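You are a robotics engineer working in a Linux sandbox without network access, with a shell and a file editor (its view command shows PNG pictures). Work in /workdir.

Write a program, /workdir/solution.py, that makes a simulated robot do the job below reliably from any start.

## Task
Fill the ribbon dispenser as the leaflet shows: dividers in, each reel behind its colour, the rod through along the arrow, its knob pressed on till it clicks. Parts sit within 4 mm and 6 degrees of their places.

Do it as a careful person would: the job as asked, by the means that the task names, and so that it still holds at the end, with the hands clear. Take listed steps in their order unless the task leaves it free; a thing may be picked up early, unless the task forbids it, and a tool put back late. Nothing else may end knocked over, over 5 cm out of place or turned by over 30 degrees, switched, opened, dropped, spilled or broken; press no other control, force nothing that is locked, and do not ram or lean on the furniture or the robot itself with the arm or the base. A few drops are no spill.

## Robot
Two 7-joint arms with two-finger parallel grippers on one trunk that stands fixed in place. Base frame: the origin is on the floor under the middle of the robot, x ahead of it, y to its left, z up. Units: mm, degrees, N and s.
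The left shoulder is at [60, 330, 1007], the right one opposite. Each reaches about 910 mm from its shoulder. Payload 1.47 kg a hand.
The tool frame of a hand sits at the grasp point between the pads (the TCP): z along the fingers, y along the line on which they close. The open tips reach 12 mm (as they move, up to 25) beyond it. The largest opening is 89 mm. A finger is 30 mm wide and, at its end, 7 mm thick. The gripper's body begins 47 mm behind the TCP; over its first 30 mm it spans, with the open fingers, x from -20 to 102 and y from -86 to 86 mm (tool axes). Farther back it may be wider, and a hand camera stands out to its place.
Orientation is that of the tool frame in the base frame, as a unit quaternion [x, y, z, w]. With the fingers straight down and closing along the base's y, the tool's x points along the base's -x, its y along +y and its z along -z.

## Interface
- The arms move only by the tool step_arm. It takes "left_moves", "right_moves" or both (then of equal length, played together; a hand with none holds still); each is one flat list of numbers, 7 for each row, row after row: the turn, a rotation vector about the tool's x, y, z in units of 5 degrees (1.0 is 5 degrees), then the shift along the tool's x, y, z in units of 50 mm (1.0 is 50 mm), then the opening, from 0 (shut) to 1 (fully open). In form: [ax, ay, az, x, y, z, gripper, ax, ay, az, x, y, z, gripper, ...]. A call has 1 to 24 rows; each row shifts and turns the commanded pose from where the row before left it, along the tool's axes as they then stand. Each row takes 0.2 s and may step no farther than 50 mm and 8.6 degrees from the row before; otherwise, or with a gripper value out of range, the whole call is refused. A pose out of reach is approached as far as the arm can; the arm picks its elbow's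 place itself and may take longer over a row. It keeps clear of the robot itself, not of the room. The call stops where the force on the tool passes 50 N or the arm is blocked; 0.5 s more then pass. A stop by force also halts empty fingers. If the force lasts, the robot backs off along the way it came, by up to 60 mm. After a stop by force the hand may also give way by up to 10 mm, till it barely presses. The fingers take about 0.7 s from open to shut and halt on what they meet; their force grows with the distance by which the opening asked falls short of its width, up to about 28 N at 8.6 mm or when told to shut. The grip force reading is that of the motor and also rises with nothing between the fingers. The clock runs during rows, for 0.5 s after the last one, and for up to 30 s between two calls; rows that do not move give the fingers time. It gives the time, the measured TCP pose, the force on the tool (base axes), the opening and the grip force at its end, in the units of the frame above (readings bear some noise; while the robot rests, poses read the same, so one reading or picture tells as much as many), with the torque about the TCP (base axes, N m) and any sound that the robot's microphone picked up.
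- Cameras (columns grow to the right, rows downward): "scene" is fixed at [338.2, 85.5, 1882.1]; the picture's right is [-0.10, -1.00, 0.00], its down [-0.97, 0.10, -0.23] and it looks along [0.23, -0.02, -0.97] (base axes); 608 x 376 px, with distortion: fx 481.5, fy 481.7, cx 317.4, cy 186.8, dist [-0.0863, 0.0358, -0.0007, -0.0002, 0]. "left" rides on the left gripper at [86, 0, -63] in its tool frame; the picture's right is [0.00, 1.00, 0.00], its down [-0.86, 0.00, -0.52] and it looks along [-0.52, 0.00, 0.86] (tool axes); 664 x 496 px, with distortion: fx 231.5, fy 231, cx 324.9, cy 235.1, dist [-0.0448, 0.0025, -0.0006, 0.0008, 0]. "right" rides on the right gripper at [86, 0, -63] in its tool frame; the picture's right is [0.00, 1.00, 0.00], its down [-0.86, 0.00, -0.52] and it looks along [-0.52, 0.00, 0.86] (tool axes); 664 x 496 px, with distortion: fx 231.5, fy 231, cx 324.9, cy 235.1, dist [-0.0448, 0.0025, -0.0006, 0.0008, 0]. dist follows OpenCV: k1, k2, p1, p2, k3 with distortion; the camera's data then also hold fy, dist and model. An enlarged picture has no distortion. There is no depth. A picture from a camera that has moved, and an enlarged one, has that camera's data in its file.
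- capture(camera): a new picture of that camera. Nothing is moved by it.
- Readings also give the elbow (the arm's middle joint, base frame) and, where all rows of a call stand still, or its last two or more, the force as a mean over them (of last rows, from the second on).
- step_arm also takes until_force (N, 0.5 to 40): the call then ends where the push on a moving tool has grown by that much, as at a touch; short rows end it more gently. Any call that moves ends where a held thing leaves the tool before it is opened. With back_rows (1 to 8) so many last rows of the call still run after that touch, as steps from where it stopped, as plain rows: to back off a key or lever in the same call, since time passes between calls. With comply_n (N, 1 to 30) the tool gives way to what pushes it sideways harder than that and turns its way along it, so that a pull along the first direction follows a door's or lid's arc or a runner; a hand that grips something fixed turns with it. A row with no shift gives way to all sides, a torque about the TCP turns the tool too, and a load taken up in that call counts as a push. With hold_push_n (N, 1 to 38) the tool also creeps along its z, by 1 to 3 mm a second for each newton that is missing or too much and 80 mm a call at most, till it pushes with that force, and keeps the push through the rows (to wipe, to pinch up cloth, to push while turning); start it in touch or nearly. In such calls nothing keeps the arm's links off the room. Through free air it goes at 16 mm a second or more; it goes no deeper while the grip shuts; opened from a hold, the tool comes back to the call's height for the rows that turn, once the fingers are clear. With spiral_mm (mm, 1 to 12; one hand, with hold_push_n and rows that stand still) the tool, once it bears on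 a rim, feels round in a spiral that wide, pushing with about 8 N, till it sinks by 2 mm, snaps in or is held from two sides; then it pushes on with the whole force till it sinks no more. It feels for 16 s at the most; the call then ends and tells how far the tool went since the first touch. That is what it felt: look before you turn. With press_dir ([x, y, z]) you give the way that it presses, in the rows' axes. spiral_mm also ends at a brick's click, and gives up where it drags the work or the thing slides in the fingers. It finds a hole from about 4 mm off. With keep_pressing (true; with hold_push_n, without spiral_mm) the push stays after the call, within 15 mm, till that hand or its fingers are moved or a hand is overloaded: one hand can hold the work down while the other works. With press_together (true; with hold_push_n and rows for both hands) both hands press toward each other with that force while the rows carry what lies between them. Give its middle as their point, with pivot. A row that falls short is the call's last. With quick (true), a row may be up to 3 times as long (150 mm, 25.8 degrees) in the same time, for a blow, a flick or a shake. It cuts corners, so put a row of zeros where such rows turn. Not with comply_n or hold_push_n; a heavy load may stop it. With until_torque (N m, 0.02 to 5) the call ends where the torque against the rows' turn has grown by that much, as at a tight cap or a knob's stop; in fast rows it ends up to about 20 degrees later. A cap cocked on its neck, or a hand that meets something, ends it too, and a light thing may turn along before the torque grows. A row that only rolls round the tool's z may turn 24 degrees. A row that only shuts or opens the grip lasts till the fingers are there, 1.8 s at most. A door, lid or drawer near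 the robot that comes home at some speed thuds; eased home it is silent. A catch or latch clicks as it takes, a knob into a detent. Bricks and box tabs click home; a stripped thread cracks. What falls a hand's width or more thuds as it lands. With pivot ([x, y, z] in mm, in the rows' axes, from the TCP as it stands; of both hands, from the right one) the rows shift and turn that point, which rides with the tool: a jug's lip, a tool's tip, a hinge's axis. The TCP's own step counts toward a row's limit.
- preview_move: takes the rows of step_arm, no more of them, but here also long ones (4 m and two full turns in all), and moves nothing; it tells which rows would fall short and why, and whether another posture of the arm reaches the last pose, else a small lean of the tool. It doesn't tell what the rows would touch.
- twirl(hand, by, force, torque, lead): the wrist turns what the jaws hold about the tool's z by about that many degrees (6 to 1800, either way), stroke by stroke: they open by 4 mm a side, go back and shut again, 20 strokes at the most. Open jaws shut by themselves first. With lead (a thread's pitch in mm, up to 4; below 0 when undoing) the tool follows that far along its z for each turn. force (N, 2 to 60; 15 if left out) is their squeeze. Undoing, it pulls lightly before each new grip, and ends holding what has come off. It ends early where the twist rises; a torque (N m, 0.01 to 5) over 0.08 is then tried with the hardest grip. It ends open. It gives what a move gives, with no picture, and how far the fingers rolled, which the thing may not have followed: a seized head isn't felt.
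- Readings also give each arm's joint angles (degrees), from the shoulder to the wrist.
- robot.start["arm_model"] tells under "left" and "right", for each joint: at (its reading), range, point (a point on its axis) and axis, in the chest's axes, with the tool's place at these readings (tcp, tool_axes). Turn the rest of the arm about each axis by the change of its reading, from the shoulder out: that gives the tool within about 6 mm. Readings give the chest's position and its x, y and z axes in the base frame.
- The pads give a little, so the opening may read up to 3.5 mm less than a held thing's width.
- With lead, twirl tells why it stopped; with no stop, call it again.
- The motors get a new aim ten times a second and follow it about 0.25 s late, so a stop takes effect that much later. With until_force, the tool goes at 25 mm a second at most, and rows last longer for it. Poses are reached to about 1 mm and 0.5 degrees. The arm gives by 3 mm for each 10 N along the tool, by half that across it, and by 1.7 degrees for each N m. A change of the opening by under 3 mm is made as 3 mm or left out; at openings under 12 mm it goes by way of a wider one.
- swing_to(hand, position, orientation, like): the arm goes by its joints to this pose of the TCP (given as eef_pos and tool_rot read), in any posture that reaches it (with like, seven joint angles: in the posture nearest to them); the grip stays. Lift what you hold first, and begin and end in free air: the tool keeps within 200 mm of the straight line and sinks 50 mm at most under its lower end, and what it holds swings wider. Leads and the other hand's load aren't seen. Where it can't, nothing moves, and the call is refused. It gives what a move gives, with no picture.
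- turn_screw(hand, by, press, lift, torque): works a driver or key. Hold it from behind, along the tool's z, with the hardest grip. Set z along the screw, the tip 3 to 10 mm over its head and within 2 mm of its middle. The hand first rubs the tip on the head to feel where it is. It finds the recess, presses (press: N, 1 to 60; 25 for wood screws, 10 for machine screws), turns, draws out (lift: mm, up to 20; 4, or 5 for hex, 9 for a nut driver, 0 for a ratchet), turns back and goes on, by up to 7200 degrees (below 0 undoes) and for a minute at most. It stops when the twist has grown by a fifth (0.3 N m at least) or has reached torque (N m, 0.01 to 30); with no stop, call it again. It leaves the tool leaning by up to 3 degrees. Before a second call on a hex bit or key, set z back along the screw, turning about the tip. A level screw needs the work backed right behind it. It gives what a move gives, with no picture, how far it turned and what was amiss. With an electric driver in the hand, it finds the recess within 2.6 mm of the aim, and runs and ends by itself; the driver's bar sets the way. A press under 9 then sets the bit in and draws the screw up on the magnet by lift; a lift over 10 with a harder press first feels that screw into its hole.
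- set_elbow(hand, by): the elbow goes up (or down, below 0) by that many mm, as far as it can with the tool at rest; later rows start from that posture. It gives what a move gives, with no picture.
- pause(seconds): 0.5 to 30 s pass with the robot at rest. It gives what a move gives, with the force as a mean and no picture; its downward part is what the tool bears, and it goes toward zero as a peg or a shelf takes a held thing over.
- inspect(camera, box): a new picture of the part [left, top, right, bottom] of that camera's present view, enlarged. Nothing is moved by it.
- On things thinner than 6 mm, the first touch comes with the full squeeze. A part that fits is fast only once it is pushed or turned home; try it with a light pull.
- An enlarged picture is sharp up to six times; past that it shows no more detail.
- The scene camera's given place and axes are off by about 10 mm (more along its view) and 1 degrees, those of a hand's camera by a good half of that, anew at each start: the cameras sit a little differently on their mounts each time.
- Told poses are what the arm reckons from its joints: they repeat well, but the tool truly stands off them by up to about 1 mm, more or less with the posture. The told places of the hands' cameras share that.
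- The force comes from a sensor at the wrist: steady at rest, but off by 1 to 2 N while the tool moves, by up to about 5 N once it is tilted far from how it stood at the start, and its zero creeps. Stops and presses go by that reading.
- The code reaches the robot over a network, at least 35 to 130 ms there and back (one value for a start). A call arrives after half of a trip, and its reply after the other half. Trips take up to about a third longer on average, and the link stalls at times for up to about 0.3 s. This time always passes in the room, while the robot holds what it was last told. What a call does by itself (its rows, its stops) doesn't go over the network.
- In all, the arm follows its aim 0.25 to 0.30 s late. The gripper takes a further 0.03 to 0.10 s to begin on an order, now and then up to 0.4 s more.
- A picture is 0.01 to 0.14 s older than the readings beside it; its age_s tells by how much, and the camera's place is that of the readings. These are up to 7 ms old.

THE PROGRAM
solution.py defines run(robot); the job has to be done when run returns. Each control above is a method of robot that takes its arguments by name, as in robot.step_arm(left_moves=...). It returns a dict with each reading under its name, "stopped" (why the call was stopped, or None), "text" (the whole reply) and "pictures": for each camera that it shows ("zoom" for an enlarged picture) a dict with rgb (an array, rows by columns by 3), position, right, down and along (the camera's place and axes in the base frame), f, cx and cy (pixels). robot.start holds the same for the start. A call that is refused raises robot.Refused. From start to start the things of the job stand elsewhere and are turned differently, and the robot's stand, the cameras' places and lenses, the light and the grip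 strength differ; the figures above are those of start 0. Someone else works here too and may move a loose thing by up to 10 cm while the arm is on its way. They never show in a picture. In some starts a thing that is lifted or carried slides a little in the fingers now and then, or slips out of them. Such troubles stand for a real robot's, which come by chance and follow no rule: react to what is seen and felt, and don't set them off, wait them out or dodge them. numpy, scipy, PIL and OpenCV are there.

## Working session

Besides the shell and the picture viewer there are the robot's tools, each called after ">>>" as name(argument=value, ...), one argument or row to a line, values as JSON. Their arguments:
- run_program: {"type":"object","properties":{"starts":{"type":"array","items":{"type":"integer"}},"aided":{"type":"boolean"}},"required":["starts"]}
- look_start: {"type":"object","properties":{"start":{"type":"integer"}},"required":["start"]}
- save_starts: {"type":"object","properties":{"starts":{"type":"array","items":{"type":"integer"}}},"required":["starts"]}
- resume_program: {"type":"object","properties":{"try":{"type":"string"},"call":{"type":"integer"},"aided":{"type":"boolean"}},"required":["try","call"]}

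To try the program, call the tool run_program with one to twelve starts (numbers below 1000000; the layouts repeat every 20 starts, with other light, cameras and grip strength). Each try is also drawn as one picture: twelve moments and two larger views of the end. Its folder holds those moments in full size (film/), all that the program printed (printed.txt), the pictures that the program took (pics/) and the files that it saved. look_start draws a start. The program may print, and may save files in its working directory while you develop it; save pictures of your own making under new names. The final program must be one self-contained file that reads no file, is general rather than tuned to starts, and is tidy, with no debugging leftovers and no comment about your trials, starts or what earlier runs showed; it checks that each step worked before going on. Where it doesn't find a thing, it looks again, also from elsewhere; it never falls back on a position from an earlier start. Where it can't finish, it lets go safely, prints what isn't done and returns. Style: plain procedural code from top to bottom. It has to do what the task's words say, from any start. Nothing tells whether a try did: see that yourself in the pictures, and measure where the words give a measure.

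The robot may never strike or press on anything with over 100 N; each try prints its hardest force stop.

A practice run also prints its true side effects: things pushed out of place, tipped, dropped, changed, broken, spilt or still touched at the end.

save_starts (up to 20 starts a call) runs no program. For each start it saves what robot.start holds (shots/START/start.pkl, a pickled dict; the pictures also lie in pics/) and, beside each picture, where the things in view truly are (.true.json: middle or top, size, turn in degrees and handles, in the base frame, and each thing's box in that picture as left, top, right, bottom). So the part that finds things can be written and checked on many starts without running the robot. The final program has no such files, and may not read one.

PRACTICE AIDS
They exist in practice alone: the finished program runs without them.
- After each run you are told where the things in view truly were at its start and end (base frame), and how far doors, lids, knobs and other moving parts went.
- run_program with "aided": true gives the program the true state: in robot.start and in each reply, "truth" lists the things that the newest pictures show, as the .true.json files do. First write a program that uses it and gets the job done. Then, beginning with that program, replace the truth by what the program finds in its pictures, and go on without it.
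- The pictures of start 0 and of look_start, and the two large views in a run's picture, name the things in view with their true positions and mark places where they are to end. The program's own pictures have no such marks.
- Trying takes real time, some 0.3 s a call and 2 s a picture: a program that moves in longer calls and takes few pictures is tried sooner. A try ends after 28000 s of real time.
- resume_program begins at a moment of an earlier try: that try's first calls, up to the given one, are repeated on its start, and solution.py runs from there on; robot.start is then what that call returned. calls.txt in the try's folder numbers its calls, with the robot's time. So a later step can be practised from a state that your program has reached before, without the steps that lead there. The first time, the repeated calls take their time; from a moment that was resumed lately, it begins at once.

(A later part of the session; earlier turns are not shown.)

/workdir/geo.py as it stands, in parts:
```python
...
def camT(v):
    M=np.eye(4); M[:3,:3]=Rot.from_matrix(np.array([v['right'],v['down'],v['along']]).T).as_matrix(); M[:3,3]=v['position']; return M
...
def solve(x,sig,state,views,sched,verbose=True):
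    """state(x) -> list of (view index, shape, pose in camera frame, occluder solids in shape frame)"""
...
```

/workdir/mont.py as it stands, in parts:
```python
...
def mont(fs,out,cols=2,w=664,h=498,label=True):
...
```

```bash
cd /workdir && cat geo.py && cat g_frame.py && cat mont.py && cat shots/0/pics/000_scene.true.json | head -c 3500
```

```text
"""offline geometry measurement"""
import numpy as np, cv2, pickle
from scipy.spatial.transform import Rotation as Rot
from scipy.spatial import ConvexHull
np.set_printoptions(precision=2,suppress=True,linewidth=200)
def T(p=(0,0,0),rv=(0,0,0)):
    M=np.eye(4); M[:3,:3]=Rot.from_rotvec(rv,degrees=True).as_matrix(); M[:3,3]=p; return M
def ap(M,P): return np.asarray(P)@M[:3,:3].T+M[:3,3]
def new(): return dict(solids=[],P=[],D=[],tubes=[],tag=[])
def line(s,a,b,n,tag=''):
    a,b=np.array(a,float),np.array(b,float)
    for t in np.linspace(0,1,n+2)[1:-1]: s['P'].append(a+(b-a)*t); s['D'].append((b-a)/np.linalg.norm(b-a)); s['tag'].append(tag)
def solid(s,V):
    s['solids'].append(np.unique(ConvexHull(np.array(V,float)).equations.round(6),axis=0))
def prism(s,x0,x1,poly,nx,n,tag=''):
    solid(s,[(x,*p) for x in (x0,x1) for p in poly])
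    for i,p in enumerate(poly):
        q=poly[(i+1)%len(poly)]
        line(s,(x0,*p),(x1,*p),nx,tag)
        for x in (x0,x1): line(s,(x,*p),(x,*q),n[i] if hasattr(n,'__len__') else n,tag)
def rect(y0,y1,z0,z1): return [(y0,z0),(y1,z0),(y1,z1),(y0,z1)]
def circle(s,x,z,r,n=24):
    for a in np.arange(n)*2*np.pi/n: s['P'].append(np.array([x,r*np.cos(a),z+r*np.sin(a)])); s['D'].append(np.array([0,-np.sin(a),np.cos(a)])); s['tag'].append('c')
def tube(s,x0,x1,r0,r1=None,n=8):
    r1=r0 if r1 is None else r1
    solid(s,[(x,r*np.cos(a),r*np.sin(a)) for x,r in((x0,r0),(x1,r1)) for a in np.arange(24)*np.pi/12])
    s['tubes'].append((x0,x1,r0,r1,n))
def curves(s,eye):
    P,D=list(s['P']),list(s['D'])
    for x0,x1,r0,r1,n in s['tubes']:
        a0=np.arctan2(eye[2],eye[1]); d=np.hypot(eye[1],eye[2])
        re=r0+(r1-r0)*(eye[0]-x0)/(x1-x0)
        for sg in(-1,1):
            a=a0+sg*np.arccos(np.clip(re/d,-1,1)); e=np.array([0,np.cos(a),np.sin(a)])
            A,B=np.array([x0,0,0])+e*r0,np.array([x1,0,0])+e*r1
            for t in np.linspace(0,1,n+2)[1:-1]: P.append(A+(B-A)*t); D.append((B-A)/np.linalg.norm(B-A))
    return np.array(P),np.array(D)
def blocked(solids,P,eye,shrink=.06):
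    out=np.zeros(len(P),bool)
    for E in solids:
        a=P@E[:,:3].T+E[:,3]+shrink; b=E[:,:3]@eye+E[:,3]+shrink
        with np.errstate(all='ignore'): t=a/(a-b)
        lo=np.where((a>0)&(b<=0),t,0).max(1); hi=np.where((a<=0)&(b>0),t,1).min(1)
        out|=(lo<hi)&~((a>0)&(b>0)).any(1)
    return out
def camT(v):
    M=np.eye(4); M[:3,:3]=Rot.from_matrix(np.array([v['right'],v['down'],v['along']]).T).as_matrix(); M[:3,3]=v['position']; return M
def pix(v,Pc):
    x,y=Pc[:,0]/Pc[:,2],Pc[:,1]/Pc[:,2]
    if 'dist' in v:
        k1,k2,p1,p2,k3=v['dist']; r2=x*x+y*y; k=1+k1*r2+k2*r2**2+k3*r2**3
        x,y=x*k+2*p1*x*y+p2*(r2+2*x*x),y*k+p1*(r2+2*y*y)+2*p2*x*y
    return np.stack([v['f']*x+v['cx'],v.get('fy',v['f'])*y+v['cy']],-1)
def img(v):
    if 'im' not in v: v['im']=cv2.GaussianBlur(np.log(v['rgb'].astype(np.float32)+30),(0,0),.8)
    return v['im']
def profiles(v,u,n,L,step=1.):
    s=np.arange(-L-1,L+2)*step; t=n[:,::-1]*[1,-1]
    acc=0
    for k in(-2,0,2):
        q=(u[:,None]+n[:,None]*s[None,:,None]+t[:,None]*k).astype(np.float32)
        acc=acc+cv2.remap(img(v),q[...,0],q[...,1],cv2.INTER_LINEAR,borderMode=cv2.BORDER_REPLICATE)/3
    return np.linalg.norm(acc[:,2:]-acc[:,:-2],axis=2)/2
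def peaks(E,L,sig):
    s=np.arange(-L,L+1); ok=np.zeros_like(E,bool); ok[:,1:-1]=(E[:,1:-1]>=E[:,2:])&(E[:,1:-1]>E[:,:-2])
    sc=E/(E+.03)*np.exp(-.5*(s/sig)**2)*ok
    k=np.clip(sc.argmax(1),1,2*L-1); i=np.arange(len(E))
    a,b,c=E[i,k-1],E[i,k],E[i,k+1]
    return s[k]+np.clip(.5*(a-c)/np.minimum(a-2*b+c,-1e-9),-.5,.5),np.where(sc.max(1)>0,b,0)
def solve(x,sig,state,views,sched,verbose=True):
    """state(x) -> list of (view index, shape, pose in camera frame, occluder solids in shape frame)"""
    x0=x.copy(); x=x.copy(); free=np.flatnonzero(sig>0)
    for mm in sched:
        base=state(x); data=[]
        for vi,s,M in base:
            v=views[vi]; eye=np.linalg.inv(M)[:3,3]; P,D=curves(s,eye); Pc=ap(M,P); u=pix(v,Pc); d=pix(v,ap(M,P+D*.1))-u
            h,w=v['rgb'].shape[:2]; ln=np.linalg.norm(d,axis=1)
            ok=(Pc[:,2]>10)&(u[:,0]>4)&(u[:,0]<w-5)&(u[:,1]>4)&(u[:,1]<h-5)&(ln>.02*v['f']/Pc[:,2])&(np.abs(Pc[:,:2]).max(1)<1.6*Pc[:,2])
            ok[ok]=~blocked(s['solids'],P[ok],eye)
            if 'mask' in v: ok[ok]=~v['mask'][u[ok,1].astype(int),u[ok,0].astype(int)]
            if ok.sum()==0: data.append(None); continue
            n=(d[ok]/ln[ok,None])[:,::-1]*[1,-1]; k=v['f']/np.median(Pc[ok,2]); sg=max(mm*k,1.); L=int(2.5*sg)+2
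            off,st=peaks(profiles(v,u[ok],n,L),L,sg)
            data.append((ok,u[ok],n,off,(st/(st+.03))*(st>.008),sg,k))
        def res(x,st=None):
            out=[]
            for (vi,s,M),d in zip(st or state(x),data):
                if d is None: continue
                P,_=curves(s,np.linalg.inv(M)[:3,3]); out.append(((pix(views[vi],ap(M,P[d[0]]))-d[1])*d[2]).sum(1))
            return np.concatenate(out)
        J=np.array([res(x+np.eye(len(x))[j]*1e-2)/1e-2 for j in free]).T
        dd=[d for d in data if d is not None]
        off=np.concatenate([d[3] for d in dd]); w0=np.concatenate([d[4] for d in dd]); sg=np.concatenate([np.full(len(d[3]),d[5]) for d in dd]); kk=np.concatenate([np.full(len(d[3]),d[6]) for d in dd])
        dx=np.zeros(len(free))
        for it in range(8):
            r=off-J@dx; w=w0/(1+(r/(.6*sg))**2)**2/(.5*sg)**2/4
            H=J.T@(J*w[:,None])+np.diag(1/sig[free]**2)
            dx=np.linalg.solve(H,J.T@(w*off)-(x-x0)[free]/sig[free]**2)
        x[free]+=dx
        if verbose: print('scale',mm,'n',len(off),'med mm',round(np.median(np.abs(r/kk)[w0>0]),3))
    sd=np.zeros(len(x)); sd[free]=np.sqrt(np.diag(np.linalg.inv(H)))
    return x,sd
def overlay(v,items):
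    a=v['rgb'][...,::-1].copy()
    for s,M in items:
        eye=np.linalg.inv(M)[:3,3]; P,D=curves(s,eye); ok=~blocked(s['solids'],P,eye)&(ap(M,P)[:,2]>10)
        for p,q in zip(pix(v,ap(M,(P-D*.25)[ok])),pix(v,ap(M,(P+D*.25)[ok]))):
            cv2.line(a,tuple((p*16).astype(int)),tuple((q*16).astype(int)),(255,0,255),1,cv2.LINE_AA,4)
    return a
def fingermask(v):
    a=v['rgb'].astype(int); m=((a.max(2)<75)&(a.max(2)-a.min(2)<14)).astype(np.uint8)
    return cv2.dilate(cv2.morphologyEx(m,cv2.MORPH_OPEN,np.ones((5,5))),np.ones((15,15)))>0
from geo import *
from mont import mont
from functools import lru_cache
L=pickle.load(open('runs/003_start0/log.pkl','rb'))
V=[v for v in L if v['box'] is not None]
for v in V: v['mask']=fingermask(v)
G=dict(bl=120,bw=37,bh=8,e0=112,e1=119.8,ew=36.8,esh=42,etw=21,eh=56,w0=31.6,w1=36.6,wh=26,l0=27.5,lh=26,pitch=38,slot=5,hz=34,hr=4.8)
@lru_cache(100)
def frame(g):
    g=dict(zip(G,g)); s=new()
    prism(s,-g['bl'],g['bl'],rect(-g['bw'],g['bw'],0,g['bh']),24,(8,1,8,1))
    for k in(-1,1):
        prism(s,k*g['e0'],k*g['e1'],[(-g['ew'],g['bh']),(g['ew'],g['bh']),(g['ew'],g['esh']),(g['etw'],g['eh']),(-g['etw'],g['eh']),(-g['ew'],g['esh'])],2,5)
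        circle(s,k*g['e0'],g['hz'],g['hr'],16);circle(s,k*g['e1'],g['hz'],g['hr'],16)
        prism(s,-g['e0'],g['e0'],rect(k*g['w0'],k*g['w1'],g['bh'],g['wh']),24,1)
        for i in range(6):
            a=(i-3)*g['pitch']+g['slot']/2 if i else -g['e0']; b=(i-2)*g['pitch']-g['slot']/2 if i<5 else g['e0']
            prism(s,a,b,rect(k*g['l0'],k*g['w0'],g['bh'],g['lh']),4,(1,3,2,3))
    return s
if __name__=='__main__':
    tags=sorted({'_'.join(v['tag'].split('_')[:2]) for v in V})
    grp=[tags.index('_'.join(v['tag'].split('_')[:2])) for v in V]
    ng=len(G)
    def state(x):
        s=frame(tuple(x[12:12+ng])); F=T(x[:3],(0,0,x[5]))@T(rv=(x[3],x[4],0)); C=T(x[6:9],x[9:12]); o=[]
        for i,v in enumerate(V):
            e=x[12+ng+6*grp[i]:][:6]
            o.append((i,s,np.linalg.inv(camT(v)@C@T(e[:3],e[3:]))@F))
        return o
    x=np.r_[581,-10,740,0,0,153,3,-6,0,1,0,0,list(G.values()),np.zeros(6*len(tags))]
    import sys
    if len(sys.argv)>1: x=np.load('frame_x.npy')
    else:
        sig=np.r_[2,2,1,0,0,1,[5]*3,[1]*3,np.zeros(ng),np.zeros(6*len(tags))]
        x,sd=solve(x,sig,state,V,[2,2,1.5,1.5,1,1]); print(x[:12])
    sig=np.r_[2,2,1,0,0,1,[5]*3,[1]*3,np.ones(ng)*2,[.3,.3,.3,.05,.05,.05]*len(tags)]
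    x[12+ng:]=0
    x,sd=solve(x,sig,state,V,[1,.7,.5,.4,.3,.2,.2]); print(x[:12]); print({k:round(float(a),2) for k,a in zip(G,x[12:])}); print(x[12+ng:].reshape(-1,6))
    np.save('frame_x.npy',x)
    st=state(x)
    mont([overlay(V[i],[st[i][1:]]) for i in (9,10,16,19)],'my/a.png',2,664,498)
import sys,cv2,numpy as np,glob
def mont(fs,out,cols=2,w=664,h=498,label=True):
    ims=[]
    for f in fs:
        a=cv2.imread(f) if isinstance(f,str) else f
        s=min(w/a.shape[1],h/a.shape[0]); b=np.zeros((h,w,3),np.uint8)
        a=cv2.resize(a,None,fx=s,fy=s,interpolation=cv2.INTER_AREA if s<1 else cv2.INTER_CUBIC)[:h,:w]; b[:a.shape[0],:a.shape[1]]=a
        if label and isinstance(f,str): cv2.putText(b,f.split('/')[-1][:-4],(4,14),0,.5,(0,255,255),1)
        ims.append(b)
    while len(ims)%cols: ims.append(np.zeros_like(ims[0]))
    cv2.imwrite(out,np.vstack([np.hstack(ims[i:i+cols]) for i in range(0,len(ims),cols)]))
if __name__=='__main__':
    run=glob.glob('/workdir/runs/%03d_*'%int(sys.argv[1]))[0]
    out=sys.argv[2]; cols=int(sys.argv[3])
    fs=[sorted(glob.glob(run+'/pics/%03d_*.png'%int(n)))[0] for n in sys.argv[4:]]
    w=min(664,1400//cols)
    mont(fs,out,cols,w,w*3//4)
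{"time_s": 0.0, "things": [{"name": "dispenser frame", "centre": [581.0, -10.0, 768.0], "size": [240.0, 74.0, 56.0], "yaw": 153.0, "tilt": 0, "foot_top_z": [740.0, 796.0], "box": [316, 153, 380, 260]}, {"name": "ribbon divider", "centre": [687.0, 426.0, 768.0], "size": [4.0, 62.0, 46.0], "yaw": -90.0, "tilt": 0, "foot_top_z": [745.0, 791.0], "box": [158, 169, 167, 196]}, {"name": "ribbon divider", "centre": [687.0, 378.0, 768.0], "size": [4.0, 62.0, 46.0], "yaw": -90.0, "tilt": 0, "foot_top_z": [745.0, 791.0], "box": [179, 166, 187, 195]}, {"name": "ribbon divider", "centre": [687.0, 330.0, 768.0], "size": [4.0, 62.0, 46.0], "yaw": -90.0, "tilt": 0, "foot_top_z": [745.0, 791.0], "box": [199, 164, 206, 192]}, {"name": "ribbon divider", "centre": [687.0, 282.0, 768.0], "size": [4.0, 62.0, 46.0], "yaw": -90.0, "tilt": 0, "foot_top_z": [745.0, 791.0], "box": [219, 162, 226, 190]}, {"name": "ribbon divider", "centre": [687.0, 234.0, 768.0], "size": [4.0, 62.0, 46.0], "yaw": -90.0, "tilt": 0, "foot_top_z": [745.0, 791.0], "box": [239, 160, 245, 188]}, {"name": "blue satin reel", "centre": [670.0, -260.0, 771.0], "size": [52.0, 52.0, 20.0], "yaw": -180.0, "tilt": 90, "foot_top_z": [745.0, 797.0], "box": [438, 148, 453, 169]}, {"name": "yellow satin reel", "centre": [560.0, -335.0, 771.0], "size": [52.0, 52.0, 20.0], "yaw": -180.0, "tilt": 90, "foot_top_z": [745.0, 797.0], "box": [476, 188, 493, 210]}, {"name": "red satin reel", "centre": [560.0, -185.0, 771.0], "size": [52.0, 52.0, 20.0], "yaw": -180.0, "tilt": 90, "foot_top_z": [745.0, 797.0], "box": [416, 195, 430, 217]}, {"name": "green satin reel", "centre": [670.0, -185.0, 771.0], "size": [52.0, 52.0, 20.0], "yaw": -180.0, "tilt": 90, "foot_top_z": [745.0, 797.0], "box": [409, 150, 422, 173]}, {"name": "purple satin reel",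 "centre": [670.0, -335.0, 771.0], "size": [52.0, 52.0, 20.0], "yaw": -180.0, "tilt": 90, "foot_top_z": [745.0, 797.0], "box": [468, 144, 484, 166]}, {"name": "orange satin reel", "centre": [560.0, -260.0, 771.0], "size": [52.0, 52.0, 20.0], "yaw": -180.0, "tilt": 90, "foot_top_z": [745.0, 797.0], "box": [446, 191, 462, 214]}, {"name": "ribbon rod", "centre": [594.0, 330.0, 763.0], "size": [22.0, 22.0, 273.0], "yaw": 0.0, "tilt": 90, "foot_top_z": [749.0, 776.0], "box": [147, 208, 262, 226]}, {"name": "rod end knob", "centre": [535.0, 290.0, 762.0], "size": [22.0, 22.0, 19.0], "yaw": -82.0, "tilt": 90, "foot_top_z": [751.0, 773.0], "box": [218, 234, 228, 244]}]}
```

View /workdir/start0/pics/000_scene.png

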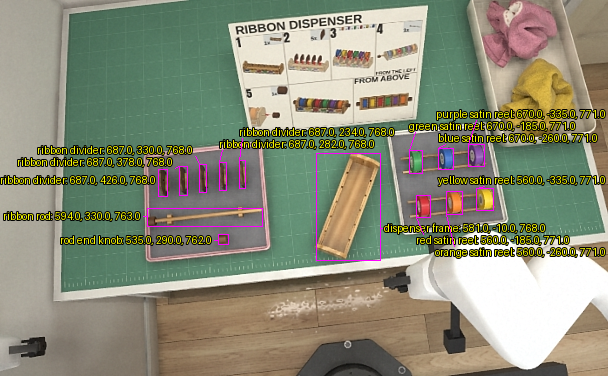

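```bash
cd /workdir && cat > t2.py <<'E'
import pickle,sys,numpy as np,cv2
from mont import mont
L=pickle.load(open('runs/007_start%s/log.pkl'%sys.argv[1],'rb'))
print([(i,v['hand'][0],v['tag']) for i,v in enumerate(L)])
idx=[int(a) for a in sys.argv[2:]]
mont([L[i]['rgb'][...,::-1].copy() for i in idx],'my/a.png',2,664,498)
E
python3 t2.py 1 0 6 1 3
```

```text
[(0, 'l', 'survey'), (1, 'l', 'finger'), (2, 'l', 'finger'), (3, 'l', 'fingerz'), (4, 'l', 'finger'), (5, 'l', 'fingerz'), (6, 'r', 'survey'), (7, 'r', 'finger'), (8, 'r', 'finger'), (9, 'r', 'fingerz'), (10, 'r', 'finger'), (11, 'r', 'fingerz'), (12, 'l', 'tray'), (13, 'l', 'trayz'), (14, 'l', 'frame'), (15, 'l', 'frame'), (16, 'l', 'frame'), (17, 'l', 'frame'), (18, 'r', 'tray'), (19, 'r', 'trayz'), (20, 'r', 'frame'), (21, 'r', 'frame'), (22, 'r', 'frame'), (23, 'r', 'frame')]
```

View /workdir/my/a.png

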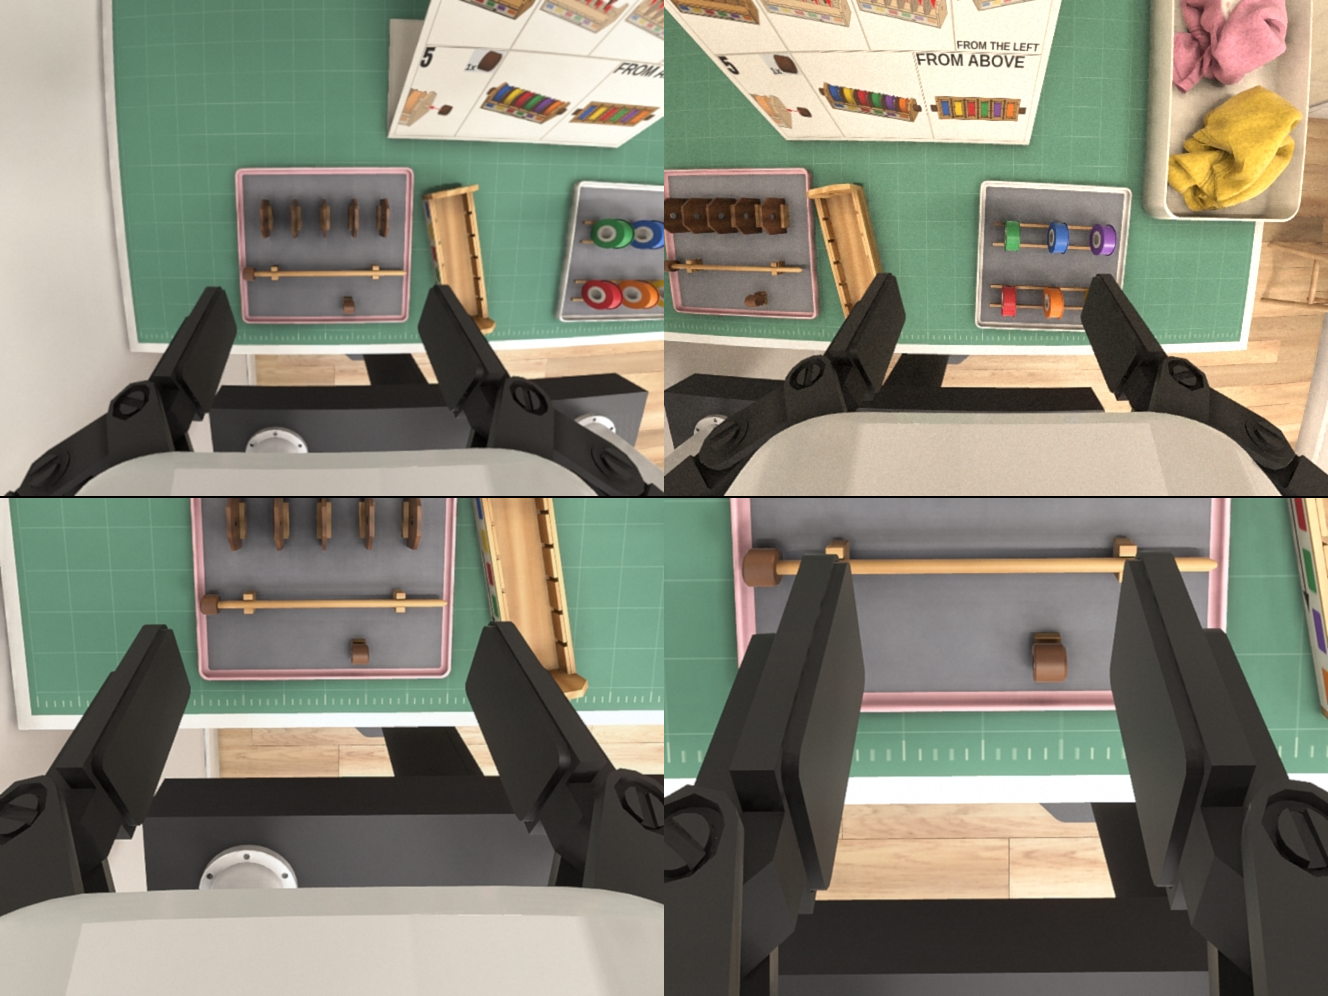

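```bash
cd /workdir && cat > t3.py <<'E'
import pickle,sys,numpy as np,cv2
from mont import mont
L=pickle.load(open('runs/005_start0/log.pkl','rb'))
print([(i,v['hand'][0],v['tag'],v['box']) for i,v in enumerate(L)])
L=pickle.load(open('runs/007_start1/log.pkl','rb'))
g=lambda a:(255*np.clip(a/130.,0,1)**.7).astype(np.uint8)[...,::-1].copy()
mont([g(L[i]['rgb']) for i in (1,2,3,5)],'my/a.png',2,664,498)
print([L[i]['w'] for i in (1,2,3,5)])
E
python3 t3.py
```

```text
[(0, 'r', 'finger0.00', None), (1, 'r', 'finger0.25', None), (2, 'r', 'finger0.60', None), (3, 'r', 'finger1.00', None), (4, 'r', 'pre', None), (5, 'r', 'grip', None), (6, 'r', 'turned', None), (7, 'r', 'end', None)]
[88.9, 44.8, 44.8, 13.7]
```

View /workdir/my/a.png

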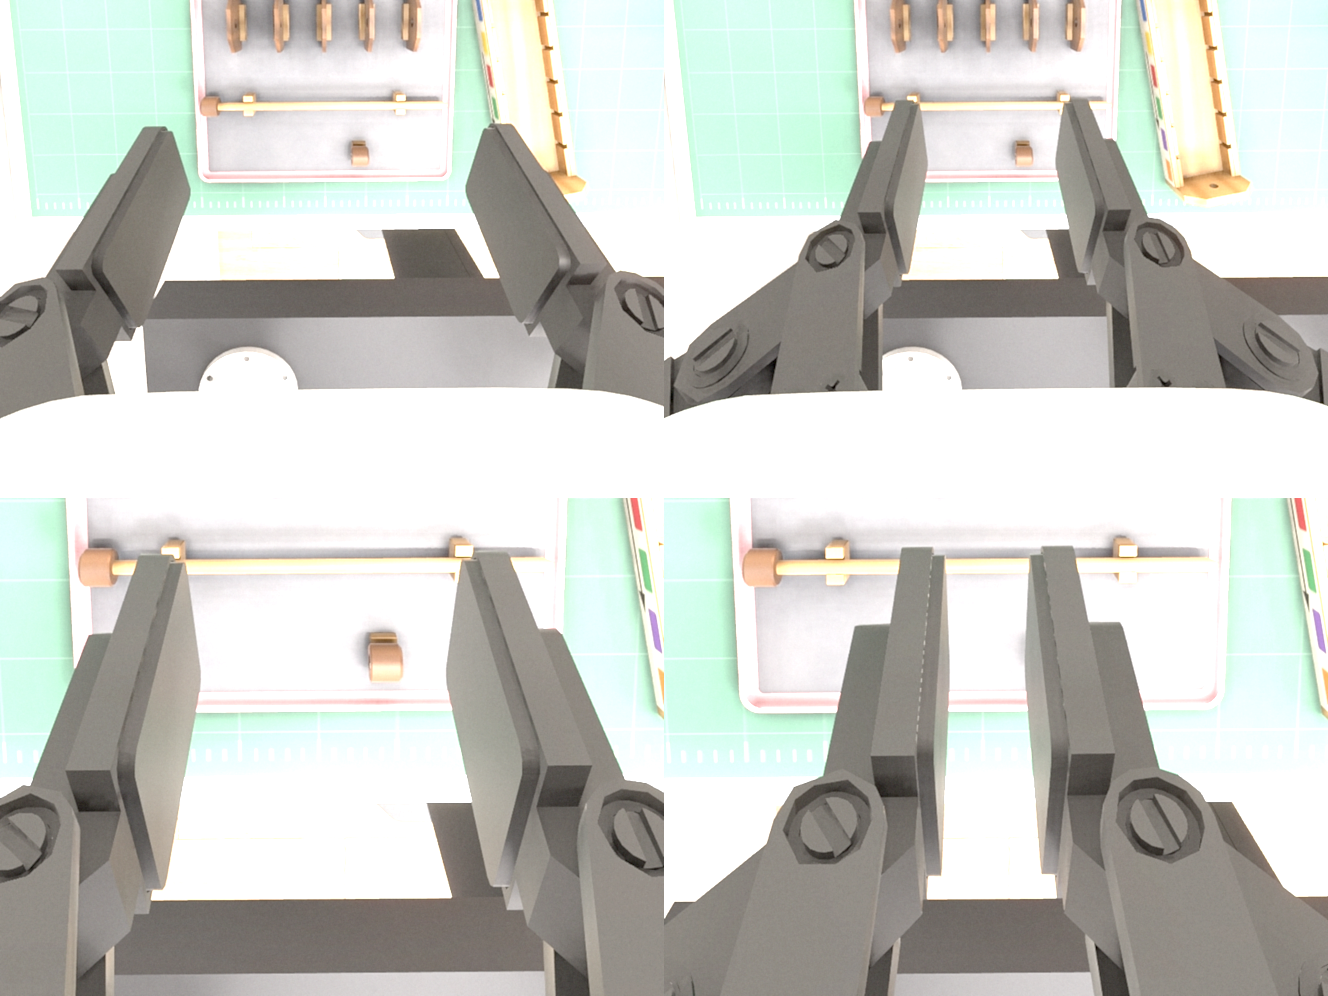

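```bash
cd /workdir && cat > t4.py <<'E'
from geo import *
for s in (0,1,2):
  L=pickle.load(open('runs/007_start%d/log.pkl'%s,'rb'))
  for h in('left','right'):
    print(s,h)
    for v in L:
        if v['hand']==h and v['tag'] in('survey','tray','frame'):
            M=np.eye(4); M[:3,3],M[:3,:3]=v['tool']; C=np.linalg.inv(M)@camT(v)
            print('  ',v['tag'],M[:3,3],C[:3,3],Rot.from_matrix(C[:3,:3]).as_euler('zyx',degrees=True),'base diff',M[:3,:3]@(C[:3,3]-[86,0,-63]))
print({k:(a if k not in('rgb','truth') else 0) for k,a in L[0].items()})
print({k:(a if k not in('rgb','truth') else 0) for k,a in L[1].items()})
E
python3 t4.py
```

```text
0 left
   survey [ 499.4  230.8 1050.5] [ 85.81   0.02 -63.31] [ 89.91 -31.14  -0.01] base diff [-0.3  -0.02  0.2 ]
   tray [606.9 320.6 948.9] [ 85.42  -0.06 -63.31] [ 89.86 -31.19  -0.01] base diff [-0.66  0.06 -0.  ]
   frame [548.6  -9.8 921.2] [ 85.73  -0.06 -63.48] [ 89.84 -31.15  -0.02] base diff [-0.46  0.06  0.3 ]
   frame [580.8 -40.9 922.2] [ 85.98   0.51 -63.32] [ 89.91 -31.08  -0.06] base diff [-0.51  0.05  0.32]
   frame [580.4  20.3 921.9] [ 86.26  -0.78 -63.09] [ 89.95 -31.19  -0.04] base diff [-0.78  0.25  0.11]
   frame [598.1  -9.7 924.1] [ 85.92   0.04 -63.31] [ 89.99 -31.16   0.02] base diff [-0.13 -0.04  0.29]
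0 right
   survey [ 499.3 -229.8 1049.2] [ 87.15  -0.26 -63.59] [ 89.91 -31.17   0.06] base diff [0.79 0.26 1.02]
   tray [ 583.7 -260.2  954.3] [ 86.88   0.14 -63.65] [ 89.99 -31.12   0.15] base diff [ 0.47 -0.14  0.99]
   frame [549.3  -9.5 922.9] [ 87.18  -0.13 -63.39] [ 90.02 -31.21  -0.01] base diff [0.86 0.13 0.9 ]
   frame [581.5 -40.2 921.5] [ 86.04  -0.73 -64.05] [ 89.89 -31.14   0.04] base diff [0.74 0.05 1.05]
   frame [580.7  20.  922.2] [ 86.32   0.83 -63.72] [ 89.96 -31.15   0.08] base diff [0.83 0.25 0.75]
   frame [598.  -10.6 924.1] [ 87.17  -0.24 -63.75] [ 89.88 -31.11   0.01] base diff [1.03 0.24 0.94]
1 left
   survey [ 500.1  229.  1049.6] [ 85.99  -0.92 -63.46] [ 89.98 -31.21  -0.05] base diff [-0.21  0.92  0.42]
   tray [456.6 220.3 949.2] [ 86.12  -1.   -63.25] [ 89.96 -31.25   0.04] base diff [-0.01  1.    0.28]
   frame [431.4   2.8 921.9] [ 86.19  -0.87 -63.49] [ 90.05 -31.24   0.09] base diff [-0.07  0.87  0.52]
   frame [464.9 -26.7 922.1] [ 85.58   0.21 -63.34] [ 89.88 -31.19  -0.18] base diff [-0.21  0.45  0.3 ]
   frame [463.7  33.  922.1] [ 86.87  -0.66 -63.19] [ 89.9  -31.03  -0.05] base diff [-0.66  0.85  0.27]
   frame [480.6   3.2 923.7] [ 85.9   -0.6  -63.46] [ 89.93 -31.16   0.03] base diff [-0.18  0.6   0.44]
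1 right
   survey [ 500.1 -230.1 1049.7] [ 90.38   1.24 -62.04] [ 90.04 -31.2    0.06] base diff [ 4.38 -1.22  0.99]
   tray [ 420.5 -340.8  954.3] [ 90.28   0.84 -61.97] [ 90.02 -31.15   0.1 ] base diff [ 4.27 -0.85  1.08]
   frame [431.1   3.7 922.4] [ 90.18   0.77 -62.24] [ 89.91 -31.09  -0.05] base diff [ 4.04 -0.77  1.31]
   frame [464.4 -27.9 922.1] [ 89.91  -0.64 -62.37] [ 90.06 -31.18  -0.08] base diff [ 0.66 -3.95 -0.29]
   frame [464.2  33.3 921.9] [ 88.04   0.56 -62.81] [ 89.93 -31.08   0.04] base diff [ 0.57  2.05 -0.  ]
   frame [480.6   3.2 923.9] [ 90.04   0.91 -62.49] [ 89.99 -31.18   0.1 ] base diff [ 4.07 -0.9   0.19]
2 left
   survey [ 500.3  230.  1050. ] [ 87.41  -0.2  -62.67] [ 90.04 -31.11  -0.02] base diff [1.41 0.2  0.3 ]
   tray [506.4 320.1 949.2] [ 87.09  -0.1  -62.97] [ 89.99 -31.17  -0.01] base diff [0.97 0.1  0.49]
   frame [488.6  52.5 922.6] [ 86.99  -0.76 -62.79] [ 89.96 -31.15  -0.13] base diff [0.97 0.76 0.29]
   frame [522.   23.2 921.5] [ 86.37  -0.89 -63.13] [ 89.96 -31.16   0.03] base diff [ 0.89 -0.35  0.17]
   frame [520.7  82.9 922.3] [ 86.46   0.59 -63.07] [ 89.91 -31.19  -0.14] base diff [0.59 0.45 0.11]
   frame [538.1  53.6 923.4] [ 87.03  -0.1  -63.22] [ 89.89 -31.15  -0.13] base diff [0.98 0.1  0.4 ]
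2 right
   survey [ 500.3 -229.4 1050.5] [ 85.98   0.48 -64.45] [ 89.94 -31.18  -0.05] base diff [-0.64 -0.48  1.3 ]
   tray [ 471.4 -260.   954.7] [ 85.73   0.57 -64.52] [ 90.02 -31.13  -0.05] base diff [-0.96 -0.56  1.21]
   frame [489.4  52.1 920.1] [ 85.76   0.73 -64.58] [ 89.96 -31.09  -0.05] base diff [-0.95 -0.73  1.29]
   frame [520.9  22.4 922.6] [ 86.95   0.96 -64.15] [ 89.89 -31.1    0.02] base diff [-0.96 -0.85  1.22]
   frame [521.   83.7 921.5] [ 85.74  -0.96 -64.09] [ 89.97 -31.17   0.01] base diff [-0.97 -0.35  1.06]
   frame [537.7  52.5 924.3] [ 85.24   0.42 -64.39] [ 89.94 -31.07  -0.06] base diff [-0.98 -0.42  1.24]
{'position': array([ 553.1,  229.9, 1143.7]), 'right': array([-0., -1., -0.]), 'down': array([-0.99,  0.  ,  0.11]), 'along': array([-0.11,  0.  , -0.99]), 'f': 231.5, 'cx': 324.9, 'cy': 235.1, 'fy': 231.0, 'dist': array([-0.04,  0.  , -0.  ,  0.  ,  0.  ]), 'model': 'radial', 'age_s': 0.046, 'rgb': 0, 'tool': (array([ 500.3,  230. , 1050. ]), array([[ 0.91, -0.  ,  0.42],
       [-0.  , -1.  ,  0.  ],
       [ 0.42, -0.  , -0.91]])), 'tag': 'survey', 'hand': 'left', 'truth': 0, 'box': None, 'w': 88.7}
{'position': array([ 553.1,  229.9, 1143.7]), 'right': array([-0., -1., -0.]), 'down': array([-0.99,  0.  ,  0.11]), 'along': array([-0.11,  0.  , -0.99]), 'f': 347.0, 'cx': 324.2, 'cy': 47.9, 'age_s': 0.04, 'rgb': 0, 'tool': (array([ 500.4,  230. , 1049.9]), array([[ 0.91, -0.  ,  0.42],
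       [-0.  , -1.  ,  0.  ],
       [ 0.42, -0.  , -0.91]])), 'tag': 'finger', 'hand': 'left', 'truth': 0, 'box': [130, 215, 530, 495], 'w': 88.7}
```

```bash
mkdir -p /workdir/src && cd /workdir && cat > src/a_base.py <<'E'
import cv2
import numpy as np
from scipy.spatial import ConvexHull
from scipy.spatial.transform import Rotation


# ---------------------------------------------------------------- poses and shapes

def pose(at=(0, 0, 0), turn=(0, 0, 0)):
    """4 x 4 pose from a place (mm) and a rotation vector (degrees)."""
    m = np.eye(4)
    m[:3, :3] = Rotation.from_rotvec(np.array(turn, float), degrees=True).as_matrix()
    m[:3, 3] = at
    return m


def inv(m):
    return np.linalg.inv(m)


def apply(m, points):
    return np.asarray(points, float) @ m[:3, :3].T + m[:3, 3]


def turn_of(m):
    return Rotation.from_matrix(m[:3, :3]).as_rotvec(degrees=True)


def norm(v):
    return float(np.linalg.norm(v))


def unit(v):
    return np.asarray(v, float) / np.maximum(np.linalg.norm(v, axis=-1, keepdims=True), 1e-9)


def wrap(angle):
    return (angle + 180) % 360 - 180


def bearing(v):
    return float(np.degrees(np.arctan2(v[1], v[0])))


def solid(corners, gap):
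    """Convex body. Each edge sample is a row: point, direction and the normals of the two faces."""
    corners = np.array(corners, float)
    hull = ConvexHull(corners)
    edges = []
    for i, face in enumerate(hull.simplices):
        for k, j in enumerate(hull.neighbors[i]):
            n1, n2 = hull.equations[i, :3], hull.equations[j, :3]
            if j > i and n1 @ n2 < 0.99999:
                a, b = corners[np.delete(face, k)]
                count = max(1, int(norm(b - a) / gap))
                edges += [[*(a + (b - a) * (t + 0.5) / count), *unit(b - a), *n1, *n2] for t in range(count)]
    return {"corners": [corners], "planes": [np.unique(hull.equations.round(5), axis=0)], "edges": np.array(edges)}


def prism(x0, x1, outline, gap):
    return solid([(x, y, z) for x in (x0, x1) for y, z in outline], gap)


def block(x0, x1, y0, y1, z0, z1, gap=5):
    return prism(x0, x1, [(y0, z0), (y1, z0), (y1, z1), (y0, z1)], gap)


def lathe(profile, gap):
    """Round body about x from (x, radius) pairs."""
    angles = np.arange(32) * np.pi / 16
    return solid([(x, r * np.cos(a), r * np.sin(a)) for x, r in profile for a in angles], gap)


def rim(x, z, radius, facing):
    """The edge of a round hole in a face across x."""
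    rows = [[x, radius * np.cos(a), z + radius * np.sin(a), 0, -np.sin(a), np.cos(a), facing, 0, 0,
             0, -np.cos(a), -np.sin(a)] for a in np.arange(16) * np.pi / 8]
    return {"corners": [], "planes": [], "edges": np.array(rows)}


def join(*parts):
    """One shape from several, less the edges where they meet."""
    edges = []
    for part in parts:
        free = np.ones(len(part["edges"]), bool)
        for planes in (p for other in parts if other is not part and part["planes"] for p in other["planes"]):
            free &= (part["edges"][:, :3] @ planes[:, :3].T + planes[:, 3]).max(1) > 0.02
        edges.append(part["edges"][free])
    return {"corners": [c for part in parts for c in part["corners"]],
            "planes": [p for part in parts for p in part["planes"]], "edges": np.vstack(edges)}


def blocked(shape, points, eye):
    """Which points the shape hides from the eye, all in the shape's own axes."""
    hidden = np.zeros(len(points), bool)
    for planes in shape["planes"]:
        a = points @ planes[:, :3].T + planes[:, 3] + 0.05
        b = planes[:, :3] @ eye + planes[:, 3] + 0.05
        t = a / np.where(a == b, 1e-9, a - b)
        enter = np.where((a > 0) & (b <= 0), t, 0).max(1)
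        leave = np.where((a <= 0) & (b > 0), t, 1).min(1)
        hidden |= (enter < leave) & ~((a > 0) & (b > 0)).any(1)
    return hidden
E
cat > src/b_fit.py <<'E'


# ---------------------------------------------------------------- fitting shapes to pictures

def project(view, points):
    local = apply(inv(view["camera"]), points)
    return local[..., :2] / np.maximum(local[..., 2:], 1.0) * view["f"] + view["centre"]


def on_level(view, pixels, height):
    """Where the rays through these pixels meet a level plane."""
    flat = (np.asarray(pixels, float) - view["centre"]) / view["f"]
    rays = np.concatenate([flat, np.ones_like(flat[..., :1])], -1) @ view["camera"][:3, :3].T
    eye = view["camera"][:3, 3]
    return eye + rays * (height - eye[2]) / np.minimum(rays[..., 2:], -0.05)


def sample(image, pixels):
    pixels = pixels.astype(np.float32)
    return cv2.remap(image, pixels[..., 0], pixels[..., 1], cv2.INTER_LINEAR, borderMode=cv2.BORDER_REPLICATE)


def seen_edges(view, shape, at, others):
    """The shape's edge points in view, their pixels, outward normals there, and which lie on its outline."""
    eye = apply(inv(at), view["camera"][:3, 3])
    edges = shape["edges"]
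    sight = unit(eye - edges[:, :3])
    front1, front2 = (edges[:, 6:9] * sight).sum(1), (edges[:, 9:] * sight).sum(1)
    sharp = (edges[:, 6:9] * edges[:, 9:]).sum(1) < 0.9
    pixels = project(view, apply(at, edges[:, :3]))
    height, width = view["rgb"].shape[:2]
    keep = ((front1 * front2 <= 0) | (sharp & (front1 > 0))) & (abs((edges[:, 3:6] * sight).sum(1)) < 0.97)
    keep &= (pixels > 4).all(1) & (pixels < (width - 5, height - 5)).all(1)
    keep[keep] = ~blocked(shape, edges[keep, :3], eye)
    for other, where in others:
        into = inv(where) @ at
        keep[keep] = ~blocked(other, apply(into, edges[keep, :3]), apply(into, eye))
    edges, sight, pixels = edges[keep], sight[keep], pixels[keep]
    out = unit(np.cross(edges[:, 3:6], sight))
    out *= np.where((out * (edges[:, 6:9] + edges[:, 9:])).sum(1) < 0, -1, 1)[:, None]
    outline = ~blocked(shape, eye + 3 * (edges[:, :3] + 0.4 * out - eye), eye)
    normals = unit(project(view, apply(at, edges[:, :3] + 0.1 * edges[:, 3:6])) - pixels)[:, ::-1] * (1, -1)
    away = project(view, apply(at, edges[:, :3] + 0.1 * out)) - pixels
    return edges[:, :3], pixels, normals * np.where((normals * away).sum(1) < 0, -1, 1)[:, None], outline


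def match_edges(view, shape, at, colour, spread, others):
    """For each edge point, how many pixels off the picture shows that edge, and how clearly."""
    points, pixels, normals, outline = seen_edges(view, shape, at, others)
    keep = outline | (spread < 1.1)
    if colour != "black":
        keep &= ~tint(view, "robot")[pixels[:, 1].astype(int), pixels[:, 0].astype(int)]
    if keep.sum() < 4:
        return None
    points, pixels, normals, outline = points[keep], pixels[keep], normals[keep], outline[keep]
    zoom = view["f"] / np.median(np.linalg.norm(apply(at, points) - view["camera"][:3, 3], axis=1))
    width = max(spread * zoom, 1.0)
    steps = np.arange(-int(2.5 * width) - 5, int(2.5 * width) + 6)
    line = pixels[:, None] + normals[:, None] * steps[:, None]
    along = (normals[:, ::-1] * (1, -1))[:, None]
    rgb = sum(sample(view["rgb"], line + k * along) for k in (-1.5, 0, 1.5)) / 3
    slope = np.linalg.norm(rgb[:, 4:-2] - rgb[:, 2:-4], axis=2)
    clear = slope / (slope + 0.06 * (rgb[:, 3:-3].mean(2) + 30))
    own = sample(tint(view, colour), line)
    clear *= np.where(outline[:, None], 0.15 + np.clip(own[:, :-6] - own[:, 6:], 0, 0.85), 0.6)
    clear[:, 1:-1] *= (slope[:, 1:-1] >= slope[:, 2:]) & (slope[:, 1:-1] > slope[:, :-2])
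    best = 1 + (clear * np.exp(-0.5 * (steps[3:-3] / width) ** 2))[:, 1:-1].argmax(1)
    rows = np.arange(len(points))
    a, b, c = (slope[rows, best + k] for k in (-1, 0, 1))
    offset = steps[3:-3][best] + np.clip(0.5 * (a - c) / np.minimum(a - 2 * b + c, -1e-6), -0.5, 0.5)
    return {"points": points, "pixels": pixels, "normals": normals, "outline": outline, "offset": offset,
            "clear": clear[rows, best], "width": np.full(len(rows), width), "zoom": np.full(len(rows), zoom)}


def fit(sights, at, freedom, colour, spreads, others=()):
    """Refine a pose from (view, shape) pairs. Freedom is the doubt in its own x, y, z, then in the turns about them.
    Gives the pose and the share of its outline that the pictures bear out."""
    freedom = np.maximum(np.array(freedom, float), 1e-4)
    x = np.zeros(6)
    for spread in spreads:
        now = at @ pose(x[:3], x[3:])
        nudged = [at @ pose(y[:3], y[3:]) for y in x + 0.01 * np.eye(6)]
        found = []
        for view, shape in sights:
            m = match_edges(view, shape, now, colour, spread, [*others, *view["hidden by"]])
            if m:
                m["rate"] = np.stack([((project(view, apply(n, m["points"])) - m["pixels"]) * m["normals"]).sum(1)
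                                      for n in nudged], 1) / 0.01
                found.append(m)
        if not found:
            return now, 0.0
        m = {key: np.concatenate([f[key] for f in found]) for key in found[0]}
        step = np.zeros(6)
        for cut in (2.5, 1.5, 1.0, 0.8, 0.8, 0.8):
            miss = m["offset"] - m["rate"] @ step
            weight = m["clear"] ** 2 / (1 + (miss / (cut * m["width"])) ** 2) ** 2 / m["width"] ** 2
            normal = m["rate"].T @ (m["rate"] * weight[:, None]) + np.diag(freedom ** -2)
            step = np.linalg.solve(normal, m["rate"].T @ (weight * m["offset"]) - x / freedom ** 2)
        x += step
    good = (m["clear"] > 0.25) & (abs(miss) < np.maximum(0.6 * m["zoom"], 1.2))
    return at @ pose(x[:3], x[3:]), float(good[m["outline"]].sum() / max(m["outline"].sum(), 8))
E
cat > dev.py <<'E'
"""development helpers: loads src/*.py into one namespace"""
import glob,pickle,sys,time,types
from mont import mont
def source(): return ''.join(open(f).read() for f in sorted(glob.glob('/workdir/src/*.py')))
sol=types.ModuleType('sol'); open('/tmp/sol_dev.py','w').write(source()); exec(compile(source(),'/tmp/sol_dev.py','exec'),sol.__dict__)
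globals().update({k:v for k,v in sol.__dict__.items() if not k.startswith('__')})
np.set_printoptions(precision=2,suppress=True,linewidth=200)
def overlay(v,items,scale=1):
    a=np.clip(v['raw'] if 'raw' in v else v['rgb'],0,255).astype(np.uint8)[...,::-1].copy()
    if scale!=1: a=cv2.resize(a,None,fx=scale,fy=scale,interpolation=cv2.INTER_CUBIC)
    for s,M,*o in items:
        P,u,n,out=sol.seen_edges(v,s,M,list(o[0] if o else [])+list(v.get('hidden by',[])))
        for p,m,k in zip(u,n,out):
            t=m[::-1]*[1,-1]*1.5; p=(p+.5)*scale-.5
            cv2.line(a,tuple(((p-t)*16).astype(int)),tuple(((p+t)*16).astype(int)),(255,0,255) if k else (255,255,0),1,cv2.LINE_AA,4)
    return a
def oldview(p,mount):
    M=np.eye(4); M[:3,3],M[:3,:3]=p['tool']; rgb=p['rgb']
    if 'dist' in p: rgb=cv2.undistort(rgb,np.array([[p['f'],0,p['cx']],[0,p['fy'],p['cy']],[0,0,1]]),np.array(p['dist']),None,np.array([[p['f'],0,p['cx']],[0,p['f'],p['cy']],[0,0,1]]))
    return {'raw':rgb,'rgb':cv2.GaussianBlur(rgb.astype(np.float32),(0,0),.8),'f':p['f'],'centre':np.array([p['cx'],p['cy']]),'tool':M,'camera':M@mount,'hidden by':[],'p':p,'tints':{}}
MOUNT0=pose((86,0,-63),(0,-31.17,0))@pose(turn=(0,0,90))
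E
cat > t5.py <<'E'
from dev import *
def tint(v,c):
    if c not in v['tints']:
        r,g,b=np.moveaxis(v['rgb'],2,0); hi=v['rgb'].max(2)
        if c=='black': t=np.clip((100-hi)/30,0,1)
        if c=='wood': t=np.clip((r-g)/(r+g+20)*12+.5,0,1)
        if c=='robot': t=cv2.dilate(cv2.morphologyEx(((hi<80)&(hi-v['rgb'].min(2)<14)).astype(np.uint8),cv2.MORPH_OPEN,np.ones((7,7))),np.ones((11,11)))>0
        v['tints'][c]=t
    return v['tints'][c]
sol.tint=tint
def frame_shape():
    end=[(-37,10),(37,10),(37,42),(21,56),(-21,56),(-37,42)]
    ps=[block(-120,120,-37,37,0,10,6)]
    for k in(-1,1):
        ps+=[prism(k*112,k*120,end,4),block(-112,112,k*32,k*37,10,25.5,6),rim(k*112,36,4.5,-k),rim(k*120,36,4.5,k)]
        ps+=[block(max(x-16.5,-112),min(x+16.5,112),k*27.5,k*32,10,25,4) for x in(-95.5-0,-57,-19,19,57,95.5)]
    return join(*ps)
FR=frame_shape()
if __name__=='__main__':
  print(MOUNT0,len(FR['edges']))
  out={}
  for s in range(12):
    L=pickle.load(open('runs/007_start%d/log.pkl'%s,'rb'))
    F=[t for p in L if p['truth'] for t in p['truth'] if 'frame' in t['name']][0]
    F0=pose((*F['centre'][:2],740),(0,0,F['yaw']))
    for h in('left','right'):
        V=[oldview(p,MOUNT0) for p in L if p['hand']==h and p['tag']=='frame']; res=[]
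        for v in V:
            t=time.time()
            M,q=fit([(v,FR)],F0,[8,8,8,1.5,1.5,1.5],'wood',[8,5,3,2,1.5,1,.7,.5,.3,.3]); res.append((v['tool'],inv(v['camera'])@M,q))
        out[s,h]=(F0,res); print(s,h,[round(r[2],2) for r in res],'%.2f'%(time.time()-t))
        if s==1 and h=='left': mont([overlay(v,[(FR,v['camera']@r[1])]) for v,r in zip(V,res)],'my/a.png',2,664,498)
  pickle.dump(out,open('cal_frames.pkl','wb'))
E
python3 t5.py
```

```text
[[  0.    -0.86  -0.52  86.  ]
 [  1.     0.     0.     0.  ]
 [  0.    -0.52   0.86 -63.  ]
 [  0.     0.     0.     1.  ]] 640
0 left [1.0, 0.94, 0.95, 0.91] 0.08
0 right [1.0, 0.93, 0.93, 0.89] 0.09
1 left [1.0, 0.96, 0.99, 0.99] 0.08
1 right [1.0, 0.98, 1.0, 1.0] 0.08
2 left [1.0, 0.9, 0.98, 0.98] 0.08
2 right [1.0, 0.97, 0.99, 0.99] 0.08
3 left [1.0, 0.92, 0.99, 0.85] 0.08
3 right [0.99, 0.95, 0.94, 0.86] 0.08
4 left [0.92, 0.98, 0.99, 0.84] 0.08
4 right [0.96, 0.98, 0.96, 0.85] 0.08
5 left [1.0, 1.0, 0.99, 0.97] 0.08
5 right [0.99, 1.0, 0.97, 0.95] 0.08
6 left [1.0, 0.9, 0.98, 0.92] 0.08
6 right [1.0, 0.88, 0.99, 0.96] 0.08
7 left [0.99] 0.08
7 right [1.0, 0.99, 0.99, 0.98] 0.08
8 left [0.94, 0.87, 0.86, 0.64] 0.08
8 right [0.95, 0.85, 0.86, 0.8] 0.08
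9 left [0.99, 0.84, 0.86, 0.97] 0.08
9 right [1.0, 0.82, 0.83, 0.96] 0.09
10 left [0.99, 0.95, 0.86, 0.99] 0.09
10 right [1.0, 0.96, 1.0, 0.98] 0.09
11 left [0.98, 0.77, 0.97, 0.74] 0.09
11 right [0.86, 0.83, 0.96, 0.75] 0.09
```

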